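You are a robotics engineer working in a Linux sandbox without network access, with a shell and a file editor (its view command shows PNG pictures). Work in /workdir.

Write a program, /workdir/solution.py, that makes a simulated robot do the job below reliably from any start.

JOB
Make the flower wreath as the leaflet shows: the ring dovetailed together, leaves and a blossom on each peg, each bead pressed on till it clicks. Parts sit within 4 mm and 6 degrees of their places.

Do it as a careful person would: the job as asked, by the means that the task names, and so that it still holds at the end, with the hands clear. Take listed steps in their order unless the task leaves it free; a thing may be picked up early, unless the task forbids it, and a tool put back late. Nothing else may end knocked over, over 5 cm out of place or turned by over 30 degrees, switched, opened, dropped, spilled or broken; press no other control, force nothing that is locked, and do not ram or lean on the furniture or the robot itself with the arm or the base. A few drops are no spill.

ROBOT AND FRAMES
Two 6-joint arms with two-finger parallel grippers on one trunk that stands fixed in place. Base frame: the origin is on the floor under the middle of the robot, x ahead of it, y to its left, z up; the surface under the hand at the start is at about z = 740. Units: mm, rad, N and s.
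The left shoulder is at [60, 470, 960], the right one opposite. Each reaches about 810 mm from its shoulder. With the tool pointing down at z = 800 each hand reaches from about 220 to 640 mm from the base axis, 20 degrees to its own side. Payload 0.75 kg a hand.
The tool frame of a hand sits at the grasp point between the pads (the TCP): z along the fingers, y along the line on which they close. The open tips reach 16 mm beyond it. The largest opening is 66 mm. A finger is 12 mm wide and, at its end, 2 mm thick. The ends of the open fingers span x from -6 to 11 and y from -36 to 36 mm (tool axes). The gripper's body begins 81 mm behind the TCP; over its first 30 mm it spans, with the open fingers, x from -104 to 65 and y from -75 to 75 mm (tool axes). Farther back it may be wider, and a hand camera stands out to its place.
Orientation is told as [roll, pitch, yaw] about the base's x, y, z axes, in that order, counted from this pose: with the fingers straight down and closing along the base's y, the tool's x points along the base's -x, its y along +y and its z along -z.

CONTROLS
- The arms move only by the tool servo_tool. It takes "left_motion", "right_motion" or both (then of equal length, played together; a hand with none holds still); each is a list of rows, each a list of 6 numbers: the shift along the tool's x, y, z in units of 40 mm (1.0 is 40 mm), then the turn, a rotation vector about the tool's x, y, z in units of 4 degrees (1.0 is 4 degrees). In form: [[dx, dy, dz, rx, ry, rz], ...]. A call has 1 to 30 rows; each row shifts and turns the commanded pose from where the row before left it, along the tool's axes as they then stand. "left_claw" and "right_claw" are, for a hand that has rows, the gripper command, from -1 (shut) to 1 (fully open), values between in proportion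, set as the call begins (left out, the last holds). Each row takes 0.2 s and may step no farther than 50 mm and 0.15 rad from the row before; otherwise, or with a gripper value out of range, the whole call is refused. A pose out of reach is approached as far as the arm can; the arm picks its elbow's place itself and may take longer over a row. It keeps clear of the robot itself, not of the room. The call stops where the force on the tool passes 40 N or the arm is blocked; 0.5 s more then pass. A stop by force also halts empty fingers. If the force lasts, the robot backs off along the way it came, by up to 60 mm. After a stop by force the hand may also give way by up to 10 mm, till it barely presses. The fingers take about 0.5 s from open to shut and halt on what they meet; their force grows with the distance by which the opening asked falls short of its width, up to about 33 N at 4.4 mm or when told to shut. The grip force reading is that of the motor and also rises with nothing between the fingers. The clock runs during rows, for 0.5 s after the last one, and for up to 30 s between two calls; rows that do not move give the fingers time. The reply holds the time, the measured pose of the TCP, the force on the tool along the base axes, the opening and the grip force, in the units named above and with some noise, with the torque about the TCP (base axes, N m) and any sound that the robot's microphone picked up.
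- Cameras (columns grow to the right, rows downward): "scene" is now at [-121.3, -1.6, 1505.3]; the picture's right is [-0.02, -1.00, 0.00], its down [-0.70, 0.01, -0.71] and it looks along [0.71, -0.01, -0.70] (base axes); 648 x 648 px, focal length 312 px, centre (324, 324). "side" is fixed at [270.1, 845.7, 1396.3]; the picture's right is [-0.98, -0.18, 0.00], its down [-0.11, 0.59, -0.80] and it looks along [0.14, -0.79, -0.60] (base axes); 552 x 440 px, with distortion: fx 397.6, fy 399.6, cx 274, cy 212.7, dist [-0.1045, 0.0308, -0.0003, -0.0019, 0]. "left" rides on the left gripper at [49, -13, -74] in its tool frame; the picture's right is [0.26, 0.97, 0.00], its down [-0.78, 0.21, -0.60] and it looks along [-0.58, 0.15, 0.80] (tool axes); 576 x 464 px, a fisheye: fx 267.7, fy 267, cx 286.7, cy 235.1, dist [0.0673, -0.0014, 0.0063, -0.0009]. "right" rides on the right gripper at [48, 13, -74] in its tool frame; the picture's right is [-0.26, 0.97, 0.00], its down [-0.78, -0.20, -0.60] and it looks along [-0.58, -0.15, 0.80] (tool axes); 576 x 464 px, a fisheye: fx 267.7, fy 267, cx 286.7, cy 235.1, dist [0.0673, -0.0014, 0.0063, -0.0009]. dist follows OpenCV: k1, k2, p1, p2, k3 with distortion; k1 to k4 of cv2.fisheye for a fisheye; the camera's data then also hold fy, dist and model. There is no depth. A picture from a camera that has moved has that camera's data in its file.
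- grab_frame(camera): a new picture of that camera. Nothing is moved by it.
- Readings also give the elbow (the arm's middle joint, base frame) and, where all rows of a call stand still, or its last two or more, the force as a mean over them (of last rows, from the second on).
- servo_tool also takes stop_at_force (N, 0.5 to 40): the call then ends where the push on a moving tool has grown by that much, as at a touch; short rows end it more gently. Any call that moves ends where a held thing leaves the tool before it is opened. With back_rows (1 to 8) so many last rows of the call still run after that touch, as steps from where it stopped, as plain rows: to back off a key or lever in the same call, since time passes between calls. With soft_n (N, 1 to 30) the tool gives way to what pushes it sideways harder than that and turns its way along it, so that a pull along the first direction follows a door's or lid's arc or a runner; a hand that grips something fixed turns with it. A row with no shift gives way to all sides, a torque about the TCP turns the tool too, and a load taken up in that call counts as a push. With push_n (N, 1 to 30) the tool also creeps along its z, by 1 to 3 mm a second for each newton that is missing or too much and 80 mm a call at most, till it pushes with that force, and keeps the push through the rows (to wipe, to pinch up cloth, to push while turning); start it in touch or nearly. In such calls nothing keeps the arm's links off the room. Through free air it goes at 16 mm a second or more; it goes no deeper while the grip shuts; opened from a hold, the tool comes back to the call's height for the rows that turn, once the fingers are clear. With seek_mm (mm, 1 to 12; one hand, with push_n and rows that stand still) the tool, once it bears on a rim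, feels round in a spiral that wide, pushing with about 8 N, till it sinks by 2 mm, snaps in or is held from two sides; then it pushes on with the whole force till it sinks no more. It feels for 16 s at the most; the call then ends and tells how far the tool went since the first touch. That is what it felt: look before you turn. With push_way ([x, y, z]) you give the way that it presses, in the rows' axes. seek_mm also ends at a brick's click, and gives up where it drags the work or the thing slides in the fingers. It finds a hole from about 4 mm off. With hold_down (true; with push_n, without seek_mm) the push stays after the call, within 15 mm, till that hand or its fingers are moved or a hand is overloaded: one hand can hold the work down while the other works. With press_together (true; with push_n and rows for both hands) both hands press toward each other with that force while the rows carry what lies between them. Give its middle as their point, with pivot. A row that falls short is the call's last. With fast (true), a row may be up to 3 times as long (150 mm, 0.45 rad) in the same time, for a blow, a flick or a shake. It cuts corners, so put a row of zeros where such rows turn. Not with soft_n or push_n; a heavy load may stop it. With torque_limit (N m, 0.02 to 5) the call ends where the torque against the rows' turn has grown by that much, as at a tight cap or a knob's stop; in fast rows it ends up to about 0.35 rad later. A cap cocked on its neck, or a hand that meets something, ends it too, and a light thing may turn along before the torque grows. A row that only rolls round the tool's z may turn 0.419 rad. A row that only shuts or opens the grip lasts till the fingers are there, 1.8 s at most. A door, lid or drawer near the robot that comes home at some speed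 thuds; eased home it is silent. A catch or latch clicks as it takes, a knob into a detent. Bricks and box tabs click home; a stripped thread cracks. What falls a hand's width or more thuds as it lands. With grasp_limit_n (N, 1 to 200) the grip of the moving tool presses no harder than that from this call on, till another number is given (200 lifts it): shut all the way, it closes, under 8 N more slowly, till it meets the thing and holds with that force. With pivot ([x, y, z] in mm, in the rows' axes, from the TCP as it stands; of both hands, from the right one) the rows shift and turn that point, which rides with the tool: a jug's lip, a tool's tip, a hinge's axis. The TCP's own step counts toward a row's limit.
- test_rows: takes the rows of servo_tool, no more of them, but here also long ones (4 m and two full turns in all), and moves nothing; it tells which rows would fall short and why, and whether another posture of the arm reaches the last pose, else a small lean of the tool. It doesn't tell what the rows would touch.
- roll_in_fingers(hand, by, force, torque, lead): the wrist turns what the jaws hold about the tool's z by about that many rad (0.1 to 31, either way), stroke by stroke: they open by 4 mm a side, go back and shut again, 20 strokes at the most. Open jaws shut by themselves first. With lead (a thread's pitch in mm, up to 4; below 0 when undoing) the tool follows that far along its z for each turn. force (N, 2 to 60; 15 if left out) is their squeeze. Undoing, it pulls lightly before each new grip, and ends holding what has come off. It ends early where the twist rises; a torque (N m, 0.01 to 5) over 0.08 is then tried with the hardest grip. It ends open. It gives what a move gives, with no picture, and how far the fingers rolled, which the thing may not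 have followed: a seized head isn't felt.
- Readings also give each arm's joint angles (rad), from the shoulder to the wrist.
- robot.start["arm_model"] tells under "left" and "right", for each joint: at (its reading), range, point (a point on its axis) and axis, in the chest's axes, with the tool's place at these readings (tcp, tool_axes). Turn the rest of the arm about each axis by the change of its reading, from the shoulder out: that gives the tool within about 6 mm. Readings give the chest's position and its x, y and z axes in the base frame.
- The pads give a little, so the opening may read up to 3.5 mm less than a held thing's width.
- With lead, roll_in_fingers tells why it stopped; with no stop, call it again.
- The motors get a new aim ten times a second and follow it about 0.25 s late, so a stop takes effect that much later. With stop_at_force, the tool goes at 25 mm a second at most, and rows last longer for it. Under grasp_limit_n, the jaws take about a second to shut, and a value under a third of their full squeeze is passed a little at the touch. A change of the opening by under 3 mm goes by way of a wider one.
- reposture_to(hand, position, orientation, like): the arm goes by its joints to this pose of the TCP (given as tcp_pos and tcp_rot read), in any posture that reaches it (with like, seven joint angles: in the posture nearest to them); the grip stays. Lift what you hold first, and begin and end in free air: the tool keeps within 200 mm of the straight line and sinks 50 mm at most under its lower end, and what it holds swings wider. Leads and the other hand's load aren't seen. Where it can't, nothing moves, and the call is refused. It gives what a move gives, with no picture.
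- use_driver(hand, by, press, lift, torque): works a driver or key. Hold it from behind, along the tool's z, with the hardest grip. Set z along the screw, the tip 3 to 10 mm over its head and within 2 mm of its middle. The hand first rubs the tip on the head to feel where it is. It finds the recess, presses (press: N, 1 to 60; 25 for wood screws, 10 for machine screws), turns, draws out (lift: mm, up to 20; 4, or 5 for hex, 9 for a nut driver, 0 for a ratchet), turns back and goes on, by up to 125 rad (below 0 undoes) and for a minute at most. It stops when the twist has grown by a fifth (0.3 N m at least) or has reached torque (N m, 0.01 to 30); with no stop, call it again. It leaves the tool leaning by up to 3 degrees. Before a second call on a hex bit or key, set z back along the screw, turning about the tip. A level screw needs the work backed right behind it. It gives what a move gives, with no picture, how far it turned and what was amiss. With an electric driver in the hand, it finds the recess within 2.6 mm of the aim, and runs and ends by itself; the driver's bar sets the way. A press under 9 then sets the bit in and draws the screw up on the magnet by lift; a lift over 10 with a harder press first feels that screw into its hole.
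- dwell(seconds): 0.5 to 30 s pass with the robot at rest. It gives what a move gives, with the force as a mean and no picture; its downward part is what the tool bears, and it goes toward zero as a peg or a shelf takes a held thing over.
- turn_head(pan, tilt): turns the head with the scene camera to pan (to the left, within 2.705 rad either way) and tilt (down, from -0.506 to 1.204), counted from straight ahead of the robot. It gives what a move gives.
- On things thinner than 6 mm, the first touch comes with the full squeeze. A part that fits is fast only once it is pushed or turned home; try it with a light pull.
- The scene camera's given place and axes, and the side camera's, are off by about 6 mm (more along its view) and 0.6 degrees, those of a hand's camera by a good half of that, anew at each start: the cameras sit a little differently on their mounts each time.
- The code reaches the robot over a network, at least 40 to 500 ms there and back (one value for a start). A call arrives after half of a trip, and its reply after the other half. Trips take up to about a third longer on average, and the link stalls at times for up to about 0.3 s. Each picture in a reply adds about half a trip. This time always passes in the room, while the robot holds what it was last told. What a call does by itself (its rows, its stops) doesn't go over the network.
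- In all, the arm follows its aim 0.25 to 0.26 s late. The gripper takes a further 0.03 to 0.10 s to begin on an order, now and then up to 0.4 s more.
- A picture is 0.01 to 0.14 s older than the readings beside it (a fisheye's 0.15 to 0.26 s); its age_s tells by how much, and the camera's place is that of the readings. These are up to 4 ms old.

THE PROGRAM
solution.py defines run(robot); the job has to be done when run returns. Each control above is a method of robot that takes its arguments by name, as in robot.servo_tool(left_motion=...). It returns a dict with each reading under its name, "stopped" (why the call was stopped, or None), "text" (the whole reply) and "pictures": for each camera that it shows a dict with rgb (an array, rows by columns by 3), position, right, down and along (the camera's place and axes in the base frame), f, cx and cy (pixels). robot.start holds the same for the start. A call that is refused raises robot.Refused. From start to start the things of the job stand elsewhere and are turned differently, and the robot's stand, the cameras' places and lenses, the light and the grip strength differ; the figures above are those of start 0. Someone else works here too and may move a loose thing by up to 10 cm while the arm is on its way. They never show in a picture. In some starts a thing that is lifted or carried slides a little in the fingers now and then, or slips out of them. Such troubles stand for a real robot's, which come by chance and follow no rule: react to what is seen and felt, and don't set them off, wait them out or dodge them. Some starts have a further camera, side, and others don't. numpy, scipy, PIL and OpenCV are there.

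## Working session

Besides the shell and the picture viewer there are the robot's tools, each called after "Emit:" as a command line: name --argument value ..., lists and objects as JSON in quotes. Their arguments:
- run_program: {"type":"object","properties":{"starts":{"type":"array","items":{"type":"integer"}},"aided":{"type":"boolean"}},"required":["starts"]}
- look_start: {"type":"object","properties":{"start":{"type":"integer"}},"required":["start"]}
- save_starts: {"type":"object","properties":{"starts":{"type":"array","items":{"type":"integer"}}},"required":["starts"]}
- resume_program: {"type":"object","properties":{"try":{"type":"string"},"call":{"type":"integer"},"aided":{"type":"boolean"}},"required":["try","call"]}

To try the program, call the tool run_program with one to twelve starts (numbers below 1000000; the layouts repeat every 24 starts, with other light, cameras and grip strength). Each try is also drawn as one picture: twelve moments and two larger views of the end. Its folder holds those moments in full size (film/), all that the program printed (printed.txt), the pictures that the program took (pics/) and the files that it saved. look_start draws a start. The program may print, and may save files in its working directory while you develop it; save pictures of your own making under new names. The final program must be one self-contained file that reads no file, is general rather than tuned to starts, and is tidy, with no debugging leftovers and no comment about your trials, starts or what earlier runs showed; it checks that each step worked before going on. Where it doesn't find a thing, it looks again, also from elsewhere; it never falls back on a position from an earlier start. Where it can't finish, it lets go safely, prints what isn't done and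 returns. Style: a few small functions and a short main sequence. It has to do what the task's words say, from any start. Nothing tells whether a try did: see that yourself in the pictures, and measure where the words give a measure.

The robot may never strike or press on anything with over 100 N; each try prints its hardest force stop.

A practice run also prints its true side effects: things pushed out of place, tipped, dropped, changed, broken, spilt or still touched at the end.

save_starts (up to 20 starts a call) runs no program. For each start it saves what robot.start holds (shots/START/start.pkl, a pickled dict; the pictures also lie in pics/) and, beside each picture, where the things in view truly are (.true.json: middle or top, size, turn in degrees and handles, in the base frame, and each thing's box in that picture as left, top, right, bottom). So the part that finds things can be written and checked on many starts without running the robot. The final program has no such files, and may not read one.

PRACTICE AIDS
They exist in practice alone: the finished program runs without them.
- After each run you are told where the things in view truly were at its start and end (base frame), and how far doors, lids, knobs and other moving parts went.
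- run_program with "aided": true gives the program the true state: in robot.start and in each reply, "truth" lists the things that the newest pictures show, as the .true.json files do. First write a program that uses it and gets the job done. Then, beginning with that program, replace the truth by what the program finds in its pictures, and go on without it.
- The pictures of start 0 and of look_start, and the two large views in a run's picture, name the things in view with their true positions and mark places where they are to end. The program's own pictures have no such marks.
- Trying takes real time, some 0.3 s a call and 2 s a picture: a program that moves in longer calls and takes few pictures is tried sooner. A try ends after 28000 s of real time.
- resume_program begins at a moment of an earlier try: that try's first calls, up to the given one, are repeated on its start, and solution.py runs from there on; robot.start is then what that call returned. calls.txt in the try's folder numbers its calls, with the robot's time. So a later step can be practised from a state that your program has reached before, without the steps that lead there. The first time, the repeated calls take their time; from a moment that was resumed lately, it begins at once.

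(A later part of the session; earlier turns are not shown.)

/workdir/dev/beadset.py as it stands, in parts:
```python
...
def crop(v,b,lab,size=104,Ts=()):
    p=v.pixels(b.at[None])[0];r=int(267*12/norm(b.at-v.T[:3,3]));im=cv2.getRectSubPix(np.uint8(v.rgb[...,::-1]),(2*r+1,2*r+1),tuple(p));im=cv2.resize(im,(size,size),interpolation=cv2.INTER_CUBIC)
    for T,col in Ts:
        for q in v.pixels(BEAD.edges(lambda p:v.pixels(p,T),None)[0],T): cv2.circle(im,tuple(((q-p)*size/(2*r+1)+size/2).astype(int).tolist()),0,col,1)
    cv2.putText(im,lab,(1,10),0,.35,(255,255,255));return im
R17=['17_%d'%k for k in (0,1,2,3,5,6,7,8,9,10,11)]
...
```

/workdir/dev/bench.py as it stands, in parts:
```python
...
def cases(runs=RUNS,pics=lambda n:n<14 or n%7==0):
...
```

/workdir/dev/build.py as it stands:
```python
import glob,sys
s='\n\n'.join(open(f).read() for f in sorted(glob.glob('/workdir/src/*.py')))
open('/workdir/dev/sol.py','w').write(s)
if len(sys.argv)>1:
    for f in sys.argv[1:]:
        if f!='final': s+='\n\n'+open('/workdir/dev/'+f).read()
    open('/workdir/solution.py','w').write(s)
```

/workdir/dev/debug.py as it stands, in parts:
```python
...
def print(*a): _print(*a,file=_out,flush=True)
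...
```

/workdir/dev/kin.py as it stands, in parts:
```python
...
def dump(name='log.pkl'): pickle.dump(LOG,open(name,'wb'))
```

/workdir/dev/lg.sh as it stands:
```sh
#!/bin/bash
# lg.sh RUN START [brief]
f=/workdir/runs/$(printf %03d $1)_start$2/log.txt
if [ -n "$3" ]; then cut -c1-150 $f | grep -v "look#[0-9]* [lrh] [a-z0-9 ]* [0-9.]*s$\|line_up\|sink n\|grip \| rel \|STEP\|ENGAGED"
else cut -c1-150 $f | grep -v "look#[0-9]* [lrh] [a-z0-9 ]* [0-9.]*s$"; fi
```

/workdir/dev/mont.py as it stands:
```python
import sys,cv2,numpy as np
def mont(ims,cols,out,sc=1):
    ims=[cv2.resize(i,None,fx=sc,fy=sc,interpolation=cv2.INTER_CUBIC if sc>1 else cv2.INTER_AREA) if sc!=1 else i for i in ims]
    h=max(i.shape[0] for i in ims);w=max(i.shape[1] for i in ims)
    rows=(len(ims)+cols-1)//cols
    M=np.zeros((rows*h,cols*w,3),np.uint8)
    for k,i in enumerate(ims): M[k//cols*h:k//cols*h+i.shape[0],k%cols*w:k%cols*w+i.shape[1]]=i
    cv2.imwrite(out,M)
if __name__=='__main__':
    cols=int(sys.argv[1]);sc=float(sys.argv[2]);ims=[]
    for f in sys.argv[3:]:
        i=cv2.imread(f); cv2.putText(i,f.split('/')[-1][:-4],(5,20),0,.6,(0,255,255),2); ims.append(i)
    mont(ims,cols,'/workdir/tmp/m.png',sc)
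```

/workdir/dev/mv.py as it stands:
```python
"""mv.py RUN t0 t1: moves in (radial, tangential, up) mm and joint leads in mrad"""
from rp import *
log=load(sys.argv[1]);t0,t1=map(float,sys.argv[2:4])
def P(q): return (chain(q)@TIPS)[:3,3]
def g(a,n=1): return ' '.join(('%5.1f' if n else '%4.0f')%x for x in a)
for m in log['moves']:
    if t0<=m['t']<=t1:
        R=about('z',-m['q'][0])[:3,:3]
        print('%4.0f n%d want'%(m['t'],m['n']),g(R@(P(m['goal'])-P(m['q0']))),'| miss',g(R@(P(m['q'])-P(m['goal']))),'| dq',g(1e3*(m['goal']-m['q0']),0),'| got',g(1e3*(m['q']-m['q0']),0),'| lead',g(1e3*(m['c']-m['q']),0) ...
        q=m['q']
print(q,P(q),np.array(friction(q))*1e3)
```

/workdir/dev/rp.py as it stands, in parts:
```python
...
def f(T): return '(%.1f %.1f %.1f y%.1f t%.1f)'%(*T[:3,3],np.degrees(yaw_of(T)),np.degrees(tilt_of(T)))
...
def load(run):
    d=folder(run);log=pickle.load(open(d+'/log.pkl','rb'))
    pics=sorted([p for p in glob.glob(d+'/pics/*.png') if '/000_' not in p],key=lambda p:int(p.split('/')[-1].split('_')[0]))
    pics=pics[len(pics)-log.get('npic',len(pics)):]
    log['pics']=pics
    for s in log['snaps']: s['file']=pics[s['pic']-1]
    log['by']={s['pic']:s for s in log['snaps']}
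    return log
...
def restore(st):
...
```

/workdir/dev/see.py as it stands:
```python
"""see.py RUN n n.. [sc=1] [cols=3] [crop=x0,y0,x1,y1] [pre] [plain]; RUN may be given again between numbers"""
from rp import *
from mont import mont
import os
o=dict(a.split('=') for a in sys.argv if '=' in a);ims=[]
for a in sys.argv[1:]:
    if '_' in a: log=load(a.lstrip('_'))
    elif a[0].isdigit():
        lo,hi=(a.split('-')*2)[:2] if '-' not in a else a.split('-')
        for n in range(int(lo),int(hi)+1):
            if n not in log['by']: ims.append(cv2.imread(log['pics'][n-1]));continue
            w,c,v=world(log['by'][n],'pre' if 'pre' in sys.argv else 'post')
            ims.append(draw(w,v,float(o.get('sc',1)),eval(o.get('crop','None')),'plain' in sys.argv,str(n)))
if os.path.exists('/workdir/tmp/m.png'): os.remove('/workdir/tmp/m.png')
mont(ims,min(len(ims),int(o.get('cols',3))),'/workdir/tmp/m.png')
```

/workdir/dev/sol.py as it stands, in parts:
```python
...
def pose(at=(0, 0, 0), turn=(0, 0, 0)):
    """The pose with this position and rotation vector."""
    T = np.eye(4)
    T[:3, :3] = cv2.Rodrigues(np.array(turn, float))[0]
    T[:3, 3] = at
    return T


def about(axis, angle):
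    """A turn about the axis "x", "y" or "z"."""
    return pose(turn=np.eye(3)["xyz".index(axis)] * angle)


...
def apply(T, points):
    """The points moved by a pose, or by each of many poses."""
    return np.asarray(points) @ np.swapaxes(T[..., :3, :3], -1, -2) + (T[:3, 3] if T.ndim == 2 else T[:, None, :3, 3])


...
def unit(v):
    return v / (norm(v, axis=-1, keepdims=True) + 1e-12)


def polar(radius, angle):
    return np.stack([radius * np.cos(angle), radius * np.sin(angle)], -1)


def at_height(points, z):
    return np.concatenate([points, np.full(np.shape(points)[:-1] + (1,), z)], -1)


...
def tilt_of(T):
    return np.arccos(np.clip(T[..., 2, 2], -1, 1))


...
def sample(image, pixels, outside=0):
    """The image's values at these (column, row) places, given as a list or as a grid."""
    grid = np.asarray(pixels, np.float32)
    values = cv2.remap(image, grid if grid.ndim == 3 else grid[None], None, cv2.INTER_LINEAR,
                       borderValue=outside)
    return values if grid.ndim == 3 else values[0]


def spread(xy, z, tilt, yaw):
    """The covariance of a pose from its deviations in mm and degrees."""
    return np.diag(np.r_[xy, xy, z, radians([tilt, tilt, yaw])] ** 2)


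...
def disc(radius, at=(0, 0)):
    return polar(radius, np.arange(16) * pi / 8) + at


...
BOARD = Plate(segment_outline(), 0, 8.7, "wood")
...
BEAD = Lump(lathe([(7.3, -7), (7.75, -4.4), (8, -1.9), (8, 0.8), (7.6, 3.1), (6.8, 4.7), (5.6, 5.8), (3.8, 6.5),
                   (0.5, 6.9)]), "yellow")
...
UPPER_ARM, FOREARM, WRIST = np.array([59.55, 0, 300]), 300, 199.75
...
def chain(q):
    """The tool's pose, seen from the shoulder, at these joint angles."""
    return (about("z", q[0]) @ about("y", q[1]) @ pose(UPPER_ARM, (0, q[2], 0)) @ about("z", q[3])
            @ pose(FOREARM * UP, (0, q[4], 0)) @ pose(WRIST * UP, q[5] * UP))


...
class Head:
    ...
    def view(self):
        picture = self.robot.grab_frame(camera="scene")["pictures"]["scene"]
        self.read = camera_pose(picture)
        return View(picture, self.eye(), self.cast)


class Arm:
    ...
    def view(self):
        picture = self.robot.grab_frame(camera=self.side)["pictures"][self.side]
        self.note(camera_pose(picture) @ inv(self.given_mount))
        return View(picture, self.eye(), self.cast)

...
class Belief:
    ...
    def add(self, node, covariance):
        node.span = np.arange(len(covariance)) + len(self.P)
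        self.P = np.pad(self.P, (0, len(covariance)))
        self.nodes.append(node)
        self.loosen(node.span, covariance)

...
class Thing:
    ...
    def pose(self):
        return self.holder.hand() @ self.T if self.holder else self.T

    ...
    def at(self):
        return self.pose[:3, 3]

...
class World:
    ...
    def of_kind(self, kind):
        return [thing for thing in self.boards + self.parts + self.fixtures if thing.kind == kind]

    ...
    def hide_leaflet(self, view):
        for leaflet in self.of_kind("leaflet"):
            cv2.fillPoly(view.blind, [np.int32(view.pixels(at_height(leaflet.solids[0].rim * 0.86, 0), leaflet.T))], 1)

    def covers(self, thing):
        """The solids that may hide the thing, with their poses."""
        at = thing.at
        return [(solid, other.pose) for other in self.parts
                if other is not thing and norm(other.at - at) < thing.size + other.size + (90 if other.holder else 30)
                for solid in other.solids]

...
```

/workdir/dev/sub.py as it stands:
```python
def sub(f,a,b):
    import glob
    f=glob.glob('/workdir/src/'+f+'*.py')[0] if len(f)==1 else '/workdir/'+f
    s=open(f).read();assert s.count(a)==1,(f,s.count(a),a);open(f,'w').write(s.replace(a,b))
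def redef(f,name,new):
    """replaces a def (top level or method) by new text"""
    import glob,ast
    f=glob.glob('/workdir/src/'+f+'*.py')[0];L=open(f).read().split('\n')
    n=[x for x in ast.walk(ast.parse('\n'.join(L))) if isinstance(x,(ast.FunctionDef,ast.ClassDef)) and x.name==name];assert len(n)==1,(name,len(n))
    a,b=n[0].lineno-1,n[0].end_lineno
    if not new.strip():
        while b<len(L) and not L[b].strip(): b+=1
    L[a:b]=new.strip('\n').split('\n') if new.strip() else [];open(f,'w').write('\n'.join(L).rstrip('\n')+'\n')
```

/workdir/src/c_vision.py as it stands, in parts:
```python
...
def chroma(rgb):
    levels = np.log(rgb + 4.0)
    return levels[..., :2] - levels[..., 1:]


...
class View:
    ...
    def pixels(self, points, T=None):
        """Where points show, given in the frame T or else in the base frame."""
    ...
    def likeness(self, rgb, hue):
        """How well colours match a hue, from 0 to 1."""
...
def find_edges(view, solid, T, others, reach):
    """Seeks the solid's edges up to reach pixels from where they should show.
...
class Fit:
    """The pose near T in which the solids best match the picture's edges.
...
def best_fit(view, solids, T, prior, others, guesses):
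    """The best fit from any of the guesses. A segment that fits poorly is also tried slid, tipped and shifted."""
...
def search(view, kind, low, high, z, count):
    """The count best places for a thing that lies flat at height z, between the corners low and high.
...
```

```bash
cd /workdir && cat > dev/a.py <<'E'
from bench import *
np.set_printoptions(precision=2,linewidth=220)
for r,p,w,v,tr in cases(['18_13'],lambda n:n in(7,13)):
    t=min(w.of_kind('segment'),key=lambda t:norm(t.at-(389,43,743)))
    F=best_fit(v,t.solids,t.T,spread(8,8,7,8),[],[None]);print(p,F.share,v.cast,f(F.T))
    P,N,found,W,need=find_edges(v,BOARD,F.T,[],2);px=v.pixels(P,F.T);d=((found-px)*N).sum(1);top=P[:,2]>4
    for nm,m in(('top sil',top&need),('crease',top&~need),('bottom',~top)):
        print(nm,m.sum(),'found',(W[m]>0).mean().round(2),'hit',((W[m]>0)&(abs(d[m])<1.1)).mean().round(2),'d',np.median(d[m&(W>0)]).round(2))
        i=np.flatnonzero(m&((W==0)|(abs(d)>1.1)));
        for j in i[len(i)//2:][:1]:
            c=sample(v.rgb,px[j]+N[j]*np.arange(-4,4.1,1)[:,None]);print('   ',' '.join('%d,%d,%d'%tuple(x) for x in c),v.likeness(c,'wood'))
E
python3 dev/a.py
```

```text
Traceback (most recent call last):
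  File "/workdir/dev/a.py", line 5, in <module>
    F=best_fit(v,t.solids,t.T,spread(8,8,7,8),[],[None]);print(p,F.share,v.cast,f(F.T))
                                                                                  ^^^
AttributeError: 'Fit' object has no attribute 'T'
```

```bash
cd /workdir && sed -i 's/F=best_fit(v,t.solids,t.T,/C=search(v,"segment",(350,0),(430,90),745,1)[0][1];F=best_fit(v,t.solids,C,/' dev/a.py && python3 dev/a.py
```

```text
7 0.3954802259887006 [0.05 0.04] (384.5 42.3 740.0 y-148.5 t1.0)
top sil 129 found 0.27 hit 0.27 d -0.07
    245,226,172 244,226,171 243,226,172 227,215,165 171,165,124 92,98,66 51,67,43 50,73,51 51,76,55 [0.21 0.2  0.17 0.11 0.02 0.   0.   0.   0.  ]
crease 75 found 0.43 hit 0.43 d -0.25
    244,218,161 245,220,164 245,220,166 228,200,150 172,143,99 96,68,32 69,41,11 94,65,34 122,91,56 [0.35 0.32 0.33 0.4  0.66 1.   0.   1.   1.  ]
bottom 45 found 0.67 hit 0.6 d 0.05
    129,99,63 80,53,24 67,43,19 66,42,20 64,43,19 54,36,14 60,44,20 71,55,29 85,68,41 [1.   1.   1.   1.   1.   1.   1.   0.96 0.83]
13 0.5585106382978723 [0.04 0.05] (381.2 33.0 741.4 y-148.6 t1.3)
top sil 114 found 0.32 hit 0.32 d -0.1
    255,238,174 255,239,175 253,238,175 243,235,174 195,203,148 107,138,89 96,141,97 86,137,96 80,133,91 [0.21 0.19 0.19 0.08 0.   0.   0.   0.   0.  ]
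crease 90 found 0.27 hit 0.27 d -0.49
    254,241,179 255,242,180 255,244,184 251,230,175 172,145,100 115,89,55 89,67,40 82,65,42 67,56,36 [0.16 0.15 0.1  0.28 0.65 1.   1.   0.9  0.7 ]
bottom 74 found 0.93 hit 0.93 d 0.07
    192,166,124 112,88,59 62,40,21 64,46,30 56,42,28 33,22,9 33,24,12 37,29,17 41,32,20 [0.52 0.83 1.   0.77 0.73 1.   1.   0.93 0.88]
```

```bash
cd /workdir && cat > dev/e1.py <<'E'
from sub import *
sub('c','''    levels = np.log(rgb + 4.0)
''','''    """The colour without its brightness. Highlights, which a camera flattens, are stretched again."""
    levels = np.log(rgb + 4.0 + np.maximum(rgb - 200, 0) ** 2 / 50)
''')
E
python3 dev/e1.py; python3 dev/build.py; time python3 dev/t_disc.py | sed 's/np.float64//g'; cat dev/beadset.py dev/t_survey.py
```

```text
segment wanted 168 missed [('17_2', 21, 748, 12), ('17_5', 10, 740, 0), ('17_8', 11, 747, 9), ('17_9', 10, 745, 6)]
   True 231 score [0.37 0.47 0.66 0.82 0.85 0.87] share [0.46 0.72 0.87 0.95 0.97 0.98]
   False 319 score [0.33 0.33 0.36 0.4  0.49 0.56] share [0.06 0.14 0.22 0.43 0.6  0.65]
   FP [('17_0', 9, (0.59), 99, (1.0)), ('17_5', 12, (0.56), 114, (0.62)), ('17_7', 8, (0.6), 103, (1.0)), ('17_7', 8, (0.62), 124, (1.0)), ('17_7', 11, (0.62), 119, (1.0)), ('17_9', 10, (0.55), 155, (1.0)), ('17_10', 10, (0.65), 85, (0.66)), ('18_16', 28, (0.6), 117, (1.0)), ('18_19', 10, (0.59), 78, (0.62)), ('18_19', 21, (0.57), 109, (1.0))]
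bow wanted 62 missed [('17_8', 13, 743, 0), ('18_16', 28, 743, 0)]
   True 67 score [0.34 0.41 0.51 0.65 0.76 0.76] share [0.4  0.78 0.86 0.91 0.93 0.93]
   False 6 score [0.34 0.34 0.35 0.49 0.5  0.5 ] share [0.19 0.21 0.46 0.59 0.63 0.63]
   FP [('18_16', 28, (0.63), 113, (1.0))]
from rp import *
def cases(runs):
    for r in runs:
        log=load(r)
        for s in log['snaps']:
            for nm in s['wanted']:
                if nm.startswith('be') and s['cam']!='head':
                    w,c,v=world(s,'post');b=thing(w,nm)
                    if not b.holder: yield r,s['pic'],nm,w,c,v,b
def crop(v,b,lab,size=104,Ts=()):
    p=v.pixels(b.at[None])[0];r=int(267*12/norm(b.at-v.T[:3,3]));im=cv2.getRectSubPix(np.uint8(v.rgb[...,::-1]),(2*r+1,2*r+1),tuple(p));im=cv2.resize(im,(size,size),interpolation=cv2.INTER_CUBIC)
    for T,col in Ts:
        for q in v.pixels(BEAD.edges(lambda p:v.pixels(p,T),None)[0],T): cv2.circle(im,tuple(((q-p)*size/(2*r+1)+size/2).astype(int).tolist()),0,col,1)
    cv2.putText(im,lab,(1,10),0,.35,(255,255,255));return im
R17=['17_%d'%k for k in (0,1,2,3,5,6,7,8,9,10,11)]
if __name__=='__main__':
    from mont import mont
    ims=[];done=set()
    for r,n,nm,w,c,v,b in cases(sys.argv[1:] or R17):
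        if (r,nm) in done and r!='17_0': continue
        done.add((r,nm));ims.append(crop(v,b,'%s:%d %s %.0f'%(r[3:],n,nm[2],np.degrees(tilt_of(b.T)))))
    mont(ims,12,'/workdir/tmp/m.png')
from sol import *
import pickle,time,sys
np.set_printoptions(precision=2,suppress=True,linewidth=200)
NAME={'bow':'bow segment','segment':'ring segment','leaf':'leaf spray'}
class R: pass
for s in (0,1,2,3,5,6):
  o=pickle.load(open(f'/workdir/runs/008_start{s}/log.pkl','rb'))
  for k in (7,8):
    r=R();r.start=o[0];r.grab_frame=lambda camera:o[k]
    w=World(r);t=time.time();w.survey();tr=o[k]['truth'];tr=tr['things'] if isinstance(tr,dict) else tr
    txt=''
    for p in w.boards+w.parts:
        txt+=' %s%.2f'%(p.kind[:2],p.score)
        if p in w.parts and p.kind!='bead':
            c=apply(p.T,(-5,-2,0) if p.kind in('bow','segment') else (0,0,0))
            m=min([x for x in tr if x['name']==NAME.get(p.kind,'felt blossom')],key=lambda x:norm(c[:2]-x['centre'][:2]))
            d=norm(c[:2]-m['centre'][:2]);n=360/SYMMETRY.get(p.kind,1);a=(np.degrees(yaw_of(p.T))-m['yaw']-90*(n==360)+n/2)%n-n/2
            if d>25 or abs(a)>10: txt+='(%.0f %.0f)'%(d,a)
    print(s,k,'%.1fs'%(time.time()-t),w.head.cast,(w.fixtures[0].at-w.boards[0].at).round(),txt)
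real	1m4.427s
user	2m1.152s
sys	0m0.968s
```

```bash
cd /workdir && cat > dev/a.py <<'E'
from beadset import *
from mont import mont
ims=[];done=set();keep=[]
for r,n,nm,w,c,v,b in cases(R17):
    if (r,nm) in done and (r,nm) not in(('17_0','be2'),('17_10','be0'),('17_1','be3')): continue
    if sum(k[0]==r and k[2]==nm for k in keep)>(8 if r=='17_0' else 2): continue
    done.add((r,nm));w.hide_leaflet(v)
    keep.append((r,n,nm))
    sc,P=search(v,'bead',b.at[:2]-8,b.at[:2]+8,b.at[2],1)[0]
    F=Fit(v,[BEAD],P,spread(6,6,.1,.1),w.covers(b))
    if F.hits: F=Fit(v,[BEAD],F.T,spread(6,6,.1,.1),w.covers(b),F.T)
    ims.append(crop(v,b,'%s:%d %s s%.2f %.2f'%(r[3:],n,nm[2],sc,F.share),150,[(F.T,(0,0,255))] if F.hits else []))
pickle.dump(keep,open('/workdir/tmp/beadkeep.pkl','wb'))
mont(ims,11,'/workdir/tmp/m.png')
E
rm tmp/m.png; python3 dev/a.py
```

```text
(no output)
```

View /workdir/tmp/m.png

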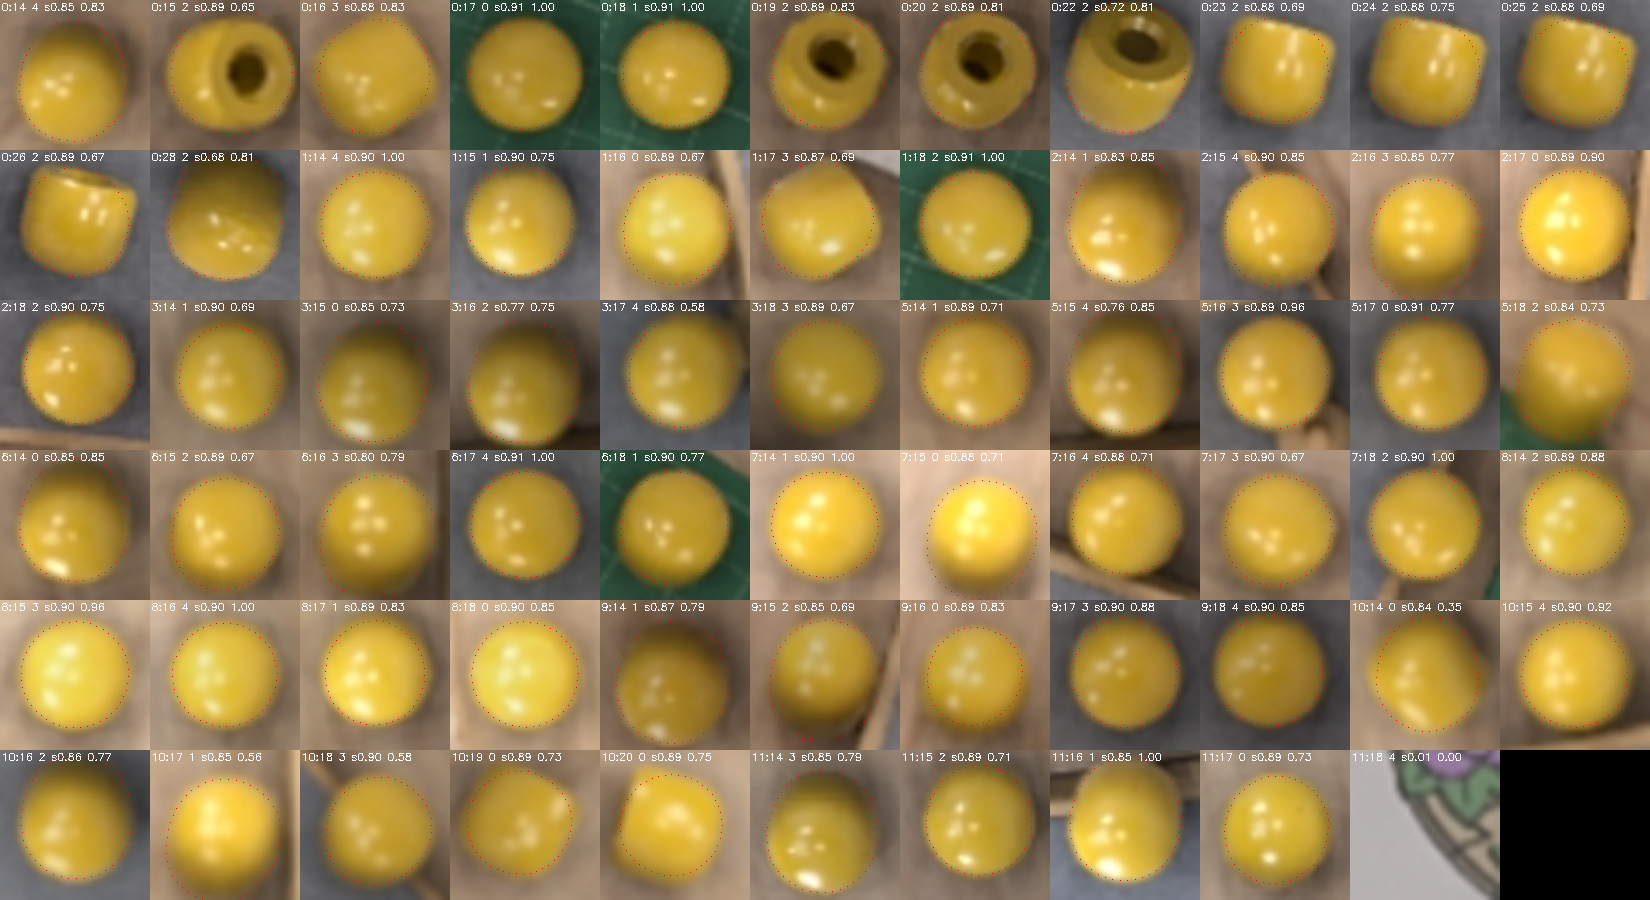

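```bash
cd /workdir && cat > dev/t_bead.py <<'E'
from beadset import *
from mont import mont
LIES=np.array([pose()]+[about('z',radians(a))@about('y',radians(t)) for t in range(75,181,15) for a in range(0,360,12)])
WAYS=polar(1,np.arange(48)*pi/24)
def lie(view,at,show=None):
    scale=view.focal[0]/norm(at-view.T[:3,3])
    c=view.pixels(at[None])[0]
    run=np.arange(4,13,.1)
    rgb=sample(view.rgb,c+WAYS[:,None]*run[:,None]*scale)
    s=(rgb[...,0]-rgb[...,2])/(rgb[...,0]+rgb[...,2]+8)
    inner=np.median(s[:,:25])
    edge=np.full(48,8.)
    for _ in range(2):
        i=np.clip(((edge+1.8-4)/.1).astype(int),0,len(run)-1)
        outer=np.minimum(s[np.arange(48),i],inner-.2)
        m=s>(inner+outer.clip(LO))[:,None]/2
        k=np.cumsum(m-.3,1).argmax(1);edge=run[k]
    pts=WAYS*edge[:,None]
    h=(pts@WAYS.T).max(0)
    Ts=pose(at)@LIES
    H=(((view.pixels(apply(Ts,BEAD.points))-c)/scale)@WAYS.T).max(1)
    A=np.c_[np.ones(48),WAYS];R=h-H;co=R@np.linalg.pinv(A).T;R=R-co@A.T
    cost=np.sqrt((R**2).mean(1))
    facing=-(Ts[:,:3,2]@unit(view.T[:3,3]-at))
    bore=view.pixels(apply(Ts,at_height(disc(1.8),-6.3)))+co[:,None,1:]*scale
    rim=view.pixels(apply(Ts,at_height(disc(5.6),-7)))+co[:,None,1:]*scale
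    dark=1-sample(view.rgb,bore)[...,0].mean(1)/np.percentile(sample(view.rgb,rim)[...,0],30,axis=1)
    total=cost+np.clip(3*facing-.5,0,1)*np.clip(.15-dark,-.3,.15)
    return cost,total,dark,facing,co,c+pts*scale
LO=0
if __name__=='__main__':
    keep=pickle.load(open('/workdir/tmp/beadkeep.pkl','rb'));up=[]
    for r,n,nm,w,c,v,b in cases(R17):
        if (r,n,nm) not in keep: continue
        sc,P=search(v,'bead',b.at[:2]-8,b.at[:2]+8,b.at[2],1)[0]
        if sc<.5: continue
        cost,total,dark,facing,co,pts=lie(v,P[:3,3]);k=1+total[1:].argmin()
        tip=(r,nm) in(('17_0','be2'),('17_0','be3'),('17_10','be0'),('17_1','be3')) and n!=28
        if tip or total[k]<total[0]-.03: print(r,n,nm,'TIP' if tip else '   ','up %.2f best %.2f %.2f'%(cost[0],cost[k],total[k]),'tilt %.0f az %.0f'%(np.degrees(tilt_of(LIES[k])),np.degrees(np.arctan2(LIES[k][1,2],LIES[k][0,2]))),'dark %.2f face %.2f'%(dark[k],facing[k]),'view %.0f'%np.degrees(np.arccos(-facing[0])),'size %.2f'%co[k,0])
        if not tip: up.append((cost[0],total[0]-total[k],co[0,0]))
    print(np.percentile(up,[0,10,50,90,100],axis=0).T)
E
python3 dev/t_bead.py
```

```text
17_0 15 be2 TIP up 0.46 best 0.14 -0.16 tilt 150 az -108 dark 0.63 face 0.91 view 17 size 0.38
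17_0 16 be3 TIP up 0.36 best 0.17 0.17 tilt 90 az 156 dark -0.05 face -0.29 view 19 size 0.45
17_0 19 be2 TIP up 0.25 best 0.16 -0.14 tilt 150 az -108 dark 0.70 face 0.94 view 12 size 0.62
17_0 20 be2 TIP up 0.33 best 0.15 -0.15 tilt 150 az -108 dark 0.66 face 0.95 view 15 size 0.62
17_0 22 be2 TIP up 0.28 best 0.19 -0.11 tilt 90 az 36 dark 0.52 face 0.76 view 50 size 0.47
17_0 23 be2 TIP up 0.45 best 0.18 0.21 tilt 105 az 36 dark -0.14 face 0.23 view 5 size 0.30
17_0 24 be2 TIP up 0.48 best 0.18 0.20 tilt 105 az 36 dark -0.09 face 0.22 view 7 size 0.29
17_0 25 be2 TIP up 0.46 best 0.20 0.23 tilt 105 az 36 dark -0.15 face 0.23 view 6 size 0.31
17_0 26 be2 TIP up 0.50 best 0.25 0.25 tilt 75 az 24 dark -0.38 face -0.06 view 14 size 0.35
17_0 28 be2     up 0.51 best 0.22 0.22 tilt 75 az -72 dark -0.32 face -0.44 view 59 size -0.05
17_1 17 be3 TIP up 0.45 best 0.24 0.24 tilt 75 az 144 dark -0.13 face -0.52 view 18 size 0.12
17_10 14 be0 TIP up 0.56 best 0.22 0.22 tilt 75 az 108 dark -0.13 face -0.66 view 32 size 0.07
17_10 19 be0 TIP up 0.38 best 0.23 0.23 tilt 75 az 24 dark -0.08 face -0.37 view 9 size 0.02
17_10 20 be0 TIP up 0.47 best 0.21 0.21 tilt 75 az 120 dark -0.36 face -0.14 view 7 size 0.10
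[[ 0.05  0.06  0.17  0.31  0.51]
 [-0.17 -0.15 -0.1  -0.02  0.29]
 [-0.27 -0.06  0.36  0.73  0.92]]
```

```bash
cd /workdir && grep -h "robot's body\|out of reach" runs/01[678]*/log.txt | cut -c1-200 | head; cat > dev/a.py <<'E'
from rp import *
log=load('18_13');s=[s for s in log['snaps'] if s['call']<=76][-1];w=restore(s['post']);a=w.arms[0]
def pts(side,q):
    S=pose((60,470*(1 if side=='left' else -1),960));T=S@chain(q)
    return apply(T,(0,0,-WRIST)),apply(T,(-104,0,-100)),apply(T,(65,0,-90)),T[:3,3]
print(s['pic'],s['call'],a.side,a.q,*pts('left',a.q))
for m in log['moves']:
    if 170<m['t']<192: print(round(m['t']),m['side'],m['q'],*[p.round() for p in pts(m['side'],m['q'])])
R=[]
for d in sorted(glob.glob('/workdir/runs/01[678]_start*')):
    for m in pickle.load(open(d+'/log.pkl','rb'))['moves']:
        p=pts(m['side'],m['q']);R.append([m['q'][0]*(1 if m['side']=='right' else -1),*p[0],*p[1],*p[2]])
R=np.array(R)
print(R[np.argsort(-R[:,0])[:40:4]].round(2))
for k in(1,4,7):
    S=R[abs(R[:,k+1])<200];print(S[np.argsort(S[:,k])[:12:3]].round(1))
E
python3 dev/a.py
```

```text
 180 TEXT left hand out of reach, approached as far as the arm can: row 3 (row 3: the arm would meet the robot's body; short by 4.0 mm and 0.0 rad)
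 180 TROUBLE the left arm stopped: out of reach ['in advance', 'in pick', 'in glide', 'in follow', 'in send']
 189 TEXT left hand out of reach, approached as far as the arm can: row 3 (row 3: the arm would meet the robot's body; short by 3.0 mm and 0.0 rad)
 189 TROUBLE the left arm stopped: out of reach ['in advance', 'in pick', 'in glide', 'in follow', 'in send']
21 74 left [-1.28  0.85  1.09  0.43  1.04  1.86] [ 217.82  -50.81 1004.3 ] [163.74 -40.76 871.11] [319.8  -69.63 930.04] [296.96 -65.37 821.48]
180 left [-1.27  0.84  1.11  0.4   1.03  1.86] [ 221.  -48. 1004.] [164. -40. 872.] [322. -67. 928.] [297. -64. 820.]
185 left [-1.27  0.84  1.11  0.4   1.02  1.87] [ 222.  -47. 1005.] [165. -40. 872.] [323. -67. 929.] [298. -65. 821.]
189 left [-1.26  0.84  1.12  0.41  1.01  1.86] [ 224.  -45. 1004.] [168. -39. 872.] [325. -65. 929.] [300. -64. 820.]
[[   1.27  220.    -48.5  1004.13  166.18  -38.82  870.81  322.13  -67.47  930.11]
 [   1.23  223.16    2.57 1065.03  348.68   16.26  995.57  188.43    4.3   942.31]
 [   1.2   252.25  -20.36  939.38  392.84  -37.99  913.13  258.59  -17.64  812.02]
 [   1.19  248.74   -6.89 1066.35  371.99  -27.12  994.47  213.12    2.9   944.27]
 [   1.19  213.33   88.59  880.17  332.56  163.08  911.82  260.7   117.77  765.38]
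 [   1.18  255.44  -10.11  948.94  216.79   17.33  812.85  351.33  -59.65  880.95]
 [   1.18  256.23  -10.51  942.74  217.12   16.68  806.74  351.98  -59.98  874.53]
 [   1.17  258.04    2.6   989.38  386.8   -54.25  958.48  261.27    5.57  861.9 ]
 [   1.17  257.82   -3.37  943.76  387.21  -59.35  913.89  262.4     0.4   816.35]
 [   1.17  258.46   -2.5   954.48  387.65  -58.69  924.18  262.7     1.44  827.06]]
[[   1.2  212.9   88.8  886.7  331.8  163.5  918.9  260.7  118.1  772.1]
 [   1.2  213.3   88.6  880.2  332.6  163.1  911.8  260.7  117.8  765.4]
 [   1.2  213.9   88.6  942.1  333.8  162.8  972.   260.2  116.8  826.6]
 [   1.3  222.2  -47.1 1004.7  165.4  -39.9  872.4  322.7  -67.4  928.7]]
[[   1.3  221.3  -47.8 1004.5  164.3  -40.1  872.3  321.8  -66.9  928.3]
 [   1.3  223.8  -45.4 1004.2  167.5  -39.3  871.7  324.7  -65.4  928.7]
 [   1.1  281.   -46.1  972.9  194.7  -27.5  859.   359.2  -64.6  873.8]
 [   1.1  282.8  -45.8  967.6  196.2  -27.5  853.9  360.7  -64.7  868.4]]
[[   1.2  223.2    2.6 1065.   348.7   16.3  995.6  188.4    4.3  942.3]
 [   1.1  292.3  -36.4 1020.3  415.6  -57.1  948.6  256.8  -27.5  898.1]
 [   1.2  252.4  -20.2  942.7  393.   -37.3  916.   258.4  -16.7  815.3]
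 [   1.2  252.5  -20.4  931.1  393.1  -38.1  904.6  258.7  -17.4  803.7]]
```

View /workdir/start0/pics/000_side.png

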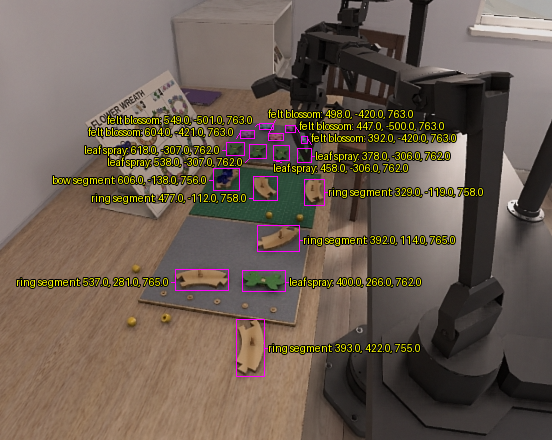

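```bash
cd /workdir && for d in runs/017_start{0,2,5,8,11} runs/018_start{8,12,13,14,16,17}; do awk -v d=$d '/PICK.* se/{p=$0;n=0;on=1} /PICK.* (le|bl|bo)/{on=0} on&&/ rel /{n++} on&&n&&/PUT|TROUBLE/{sub(/.*cost/,"",p);sub(/\(.*lean/,"",p);print d,n,p,$2;on=0}' $d/log.txt; done; dev/lg.sh 18 13 | sed -n '/ 243 PICK/,/ 406 /p' | grep "rel" | head -12;  dev/lg.sh 18 17 | sed -n '/ 128 PICK/,/ 233 /p' | grep "rel"
```

```text
 293    rel [-2.8 3.2 9.2|-3.9 0.3 0.3] j3 1.39
 295    rel [-2.6 5.1 15.5|-3.5 0.2 0.6] j3 1.38
 308    rel [-3.2 0.6 9.3|-5.5 -0.7 0.4] j3 1.36
 313    rel [-5.2 2.5 15.8|-5.1 -0.6 0.6] j3 1.36
 319    rel [-2.3 -0.1 9.1|-5.2 -0.5 0.3] j3 1.34
 323    rel [-4.6 2.2 13.5|-4.8 -0.5 0.2] j3 1.34
 328    rel [-1.5 -0.4 8.4|-4.8 -0.3 -0.5] j3 1.34
 331    rel [-0.3 1.1 13.2|-3.8 -0.6 -1.6] j3 1.34
 339    rel [-1.3 1.0 8.7|-4.8 -0.2 -0.1] j3 1.35
 341    rel [-0.5 2.6 12.2|-4.2 -0.4 0.0] j3 1.35
 355    rel [-1.8 -0.1 9.0|-5.0 0.1 0.3] j3 1.34
 359    rel [-4.3 3.3 13.0|-4.4 -0.0 0.3] j3 1.34
 199    rel [1.9 -3.0 7.7|2.1 -0.6 -1.8] j3 1.14
 203    rel [1.7 -2.7 7.5|3.0 -0.4 -0.4] j3 1.12
 205    rel [3.2 -6.0 12.9|2.9 -0.2 1.6] j3 1.15
 216    rel [1.4 -3.9 4.6|2.9 0.0 -0.1] j3 1.15
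 220    rel [2.2 -6.3 11.6|2.4 0.2 0.4] j3 1.16
 226    rel [0.3 -1.7 0.7|0.9 0.0 3.0] j3 1.16
```

```bash
cd /workdir && dev/lg.sh 18 13 | sed -n '/ 243 PICK/,/ 323 /p' | tail -12; python3 dev/mv.py 18_13 280 323 | cut -c1-170
```

```text
 291  line_up n 6 off 0.53 0.4
 293  sink n 1 off 0.16 -0.1
 293    rel [-2.8 3.2 9.2|-3.9 0.3 0.3] j3 1.39
 295    rel [-2.6 5.1 15.5|-3.5 0.2 0.6] j3 1.38
 305  line_up n 6 off 0.64 -0.4
 308  sink n 2 off 2.92 2.3
 308    rel [-3.2 0.6 9.3|-5.5 -0.7 0.4] j3 1.36
 313    rel [-5.2 2.5 15.8|-5.1 -0.6 0.6] j3 1.36
 316  line_up n 1 off 0.02 -0.2
 319  sink n 2 off 1.96 2.7
 319    rel [-2.3 -0.1 9.1|-5.2 -0.5 0.3] j3 1.34
 323    rel [-4.6 2.2 13.5|-4.8 -0.5 0.2] j3 1.34
 282 n2 want  -0.9   3.6  -3.2 | miss   0.2  -0.5   1.8 | dq    8   28  -63  -33   91   33 | got    6   22  -55  -29   82   26 | lead    3   -0  -20   -3   11    8
 284 n1 want  -0.2   0.5  -3.4 | miss  -0.6  -0.1   0.4 | dq    2    9   -7   -4    5    7 | got    1    7   -4   -2    4    2 | lead    3   -3  -17   -3    5    8
 286 n1 want   0.9   0.1  -1.8 | miss   1.1   0.3  -0.0 | dq    1    6   -5   -2   -1    5 | got    0    9   -9    1   -1   -0 | lead    2   -8  -10   -4   -3    9
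 287 n1 want  -1.9  -0.5  -0.6 | miss   1.8  -0.5   0.8 | dq   -0   -4    9   -3   -4    4 | got   -0   -0   -0   -7    1   10 | lead   -0  -50    9    3   -8   -2
 288 n1 want  -2.5   1.0  -0.8 | miss   0.0   0.5   0.6 | dq    1   -5   13    4   -7   -6 | got   -0   -4    9   12    1  -14 | lead    4  -48    5   -5  -12    4
 290 n1 want   0.6  -1.0  -0.7 | miss   0.5  -0.1  -0.2 | dq    0    1    1   -8   -6    8 | got    0    0    5   -6  -15    8 | lead    1   -7   -3   -3    4    3
 291 n1 want  -0.5   0.1  -6.6 | miss   0.1   0.1  -0.1 | dq    0   14   -4    1   -4   -4 | got    0   15   -4    2   -5   -6 | lead    0   -6  -12    1   -4   -2
 293 n1 want  -0.0   0.1   5.3 | miss  -0.6   2.2   0.4 | dq    0  -11   -0   -2   10    3 | got    4  -10   -5   -8   21    7 | lead   -4  -48   -1    4   -7    0
 295 n2 want   4.2   4.5  -2.5 | miss   0.4   1.2   0.3 | dq    6   13  -12   12  -11   10 | got    7   14  -16   15   -8    9 | lead    2   -7   -9   -2   -7    5
 298 n1 want  -0.4  -1.2  -1.0 | miss  -0.5  -0.7  -0.6 | dq   -1    0    4   -4   -5    1 | got   -1   -0    6   -8   -6    6 | lead   -2  -22   -0    2   -3   -2
 299 n1 want   0.8   1.2  -0.1 | miss  -1.1  -0.4   0.1 | dq    1    2   -4    4    1   -4 | got    1   -1    1    2   -0   -4 | lead    3   -4  -17    4    4   -4
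 300 n1 want   1.5   0.4  -0.1 | miss  -0.8   1.2   0.1 | dq    0    4   -7    2    2    0 | got    0    2   -3   11    1   -7 | lead    1   -4  -18   -7    5    9
 302 n1 want   0.9  -2.1  -0.1 | miss  -1.0  -0.6  -0.2 | dq   -2    2   -5   -9    2    5 | got   -3    0   -0   -7    0    4 | lead   -1   -3  -19   -4    5    5
 303 n1 want   1.1   1.2   0.1 | miss  -1.1  -0.6  -0.3 | dq    3    3   -6   -3    2    2 | got    3   -0    1   -9   -2    8 | lead    2   -2  -21    4    8   -2
 305 n1 want   1.1   0.5  -6.1 | miss   1.4  -0.2   2.6 | dq   -1   15   -6    9   -9   -9 | got   -2   14  -13   10   -1  -12 | lead   -1   -3   -9   -0  -12   -2
 306 n1 want  -1.4   0.1  -4.1 | miss   2.9   0.1   3.8 | dq    1    4    7   -1  -11    2 | got    1    1    1   -1  -10    2 | lead    2   -1    5   -1   -4    3
 308 n1 want  -0.0   0.1   5.2 | miss  -1.3   2.3  -4.2 | dq    0  -10    0   -2   10    3 | got    5   -0   -8  -10   20   10 | lead   -5  -57    1    7   -5   -3
 310 n1 want   1.2  -2.3   6.2 | miss  -0.8   0.3  -4.8 | dq   -5  -14    8    7   -6   -5 | got   -4   -2   -1    0    2   -0 | lead   -4  -59    9    8  -12   -9
 312 n1 want   0.8  -0.3   6.8 | miss   0.3   0.4  -2.7 | dq   -1  -16   10    6   -5   -4 | got    0   -7    0   -1    2    2 | lead   -4  -55    9    8  -10  -10
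 313 n2 want   1.5   6.5  -1.8 | miss  -0.1   0.0  -1.6 | dq   16   10  -16  -23    9   44 | got   17   14  -19  -26    9   46 | lead    2   -8  -14    3    4    0
 316 n1 want   0.0  -0.1  -6.4 | miss   1.3   0.3   2.8 | dq   -1   12    3    6  -16   -6 | got   -0    7    3    7  -18  -11 | lead   -2   -1   -1    1   -2    0
 317 n1 want  -1.3  -0.4  -4.3 | miss   1.8   0.5   4.3 | dq   -0    7   -0   -1   -1    4 | got   -0    0   -0    3   -3   -5 | lead   -1    2  -10   -4   -1   12
 319 n1 want  -0.0   0.1   5.4 | miss  -1.9   0.8  -3.4 | dq    0  -11    0   -2   10    3 | got    2   -4   -3   -9   19    5 | lead   -2  -53   -4    7   -4    0
 321 n1 want   1.9  -0.8   5.4 | miss  -0.7  -0.9  -3.0 | dq   -2  -10    3    6   -5   -1 | got   -4   -4    0    5   -1   -6 | lead   -1  -53    3    3   -7    0
 323 n1 want   0.9   6.1  -0.7 | miss  -0.1  -0.8   0.1 | dq   13    5   -9  -12    4   27 | got   11    5   -9  -10    6   18 | lead    4   -5  -15   -2    3   11
[-0.79  0.81  1.33  0.18  0.68  2.72] [ 427.9  -396.71 -198.78] [[ -2.9  -49.71 -10.    -2.8   -3.7   -3.4 ]
 [  2.9   -9.28   2.     1.8    3.7    3.4 ]]
```

```bash
cd /workdir && sed -n '/ 243 PICK/,/ 310 /p' runs/018_start13/log.txt | grep "look#" | cut -c1-80;  sed -n '/ 128 PICK/,/ 206 /p' runs/018_start17/log.txt | grep -v "^ *[0-9]* *TEXT" | cut -c1-80 | tail -14; python3 dev/see.py 18_13 32-34 18_17 21-23 cols=3
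```

```text
 263  look#27 l be1 be2 bo0 ma0 se0 se1 se2 se3 tr1 0.1s
 266  look#28 l be1 be2 bo0 ma0 se0 se2 se3 tr1 0.1s
 279  look#29 l be1 bo0 ma0 se2 tr1 0.1s
 282  look#30 l bo0 ma0 se2 0.1s
 293  look#31 l bo0 se2 0.0s
 295  look#32 l bo0 ma0 se2 0.1s
 308  look#33 l bo0 se2 0.0s
 313  look#34 l bo0 ma0 se2 0.0s
 319  look#35 l bo0 se2 0.0s
 323  look#36 l bo0 ma0 se2 0.1s
 328  look#37 l bo0 se2 0.0s
 331  look#38 l bo0 ma0 se2 0.1s
 339  look#39 l bo0 se2 0.0s
 341  look#40 l bo0 se2 0.0s
 355  look#41 l bo0 se2 0.0s
 359  look#42 l bo0 ma0 se2 0.0s
 372  look#43 l bo0 se2 0.0s
 376  look#44 l bo0 se2 0.0s
 381  look#45 l bo0 se2 0.0s
 384  look#46 l bo0 ma0 se2 0.0s
 389  look#47 l bo0 se2 0.0s
 392  look#48 l bo0 ma0 se2 0.0s
 403  look#49 l bo0 se2 0.0s
 406  look#50 l bo0 se2 0.0s
 414  look#51 l bo0 ma0 se1 se2 0.1s
 426  look#52 l bo0 ma0 se1 se2 0.1s
 446  look#53 r bo0 le2 ma0 se2 0.1s
 448  look#54 r bo0 ma0 se2 0.0s
 462  look#55 r bo0 ma0 se2 tr1 0.1s
 478  look#56 r bo0 ma0 se2 0.1s
 462  look#57 r bl1 bo0 le3 ma0 se1 0.1s
 462    rel [-1.8 0.4 9.5|0.3 0.7 -0.2] j3 1.38
 462  ENGAGED
 464  line_up n 1 off 0.29 0.7
 469  sink n 3 off 1.47 1.7
 470  grip 56.2 -> 56.3
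 474  look#58 r bl1 bo0 le0 le3 ma0 se1 0.1s
 474  level bl1 2.1 t0.9
 474 PUT bl1 (386.4 -60.9 757.6 y91.4 t0.1) 5[-1.3 -0.1 2.5|0.7 0.3 -0.5]
 474 STEP bead 5
 474 PICK call 271 be3 left cost 2.3 w16 (598.3 218.7 756.7 y-0.4 t0.2) lean 21 
timeError: time cap

 481 END calls 272 pics 58 cpu 11
```

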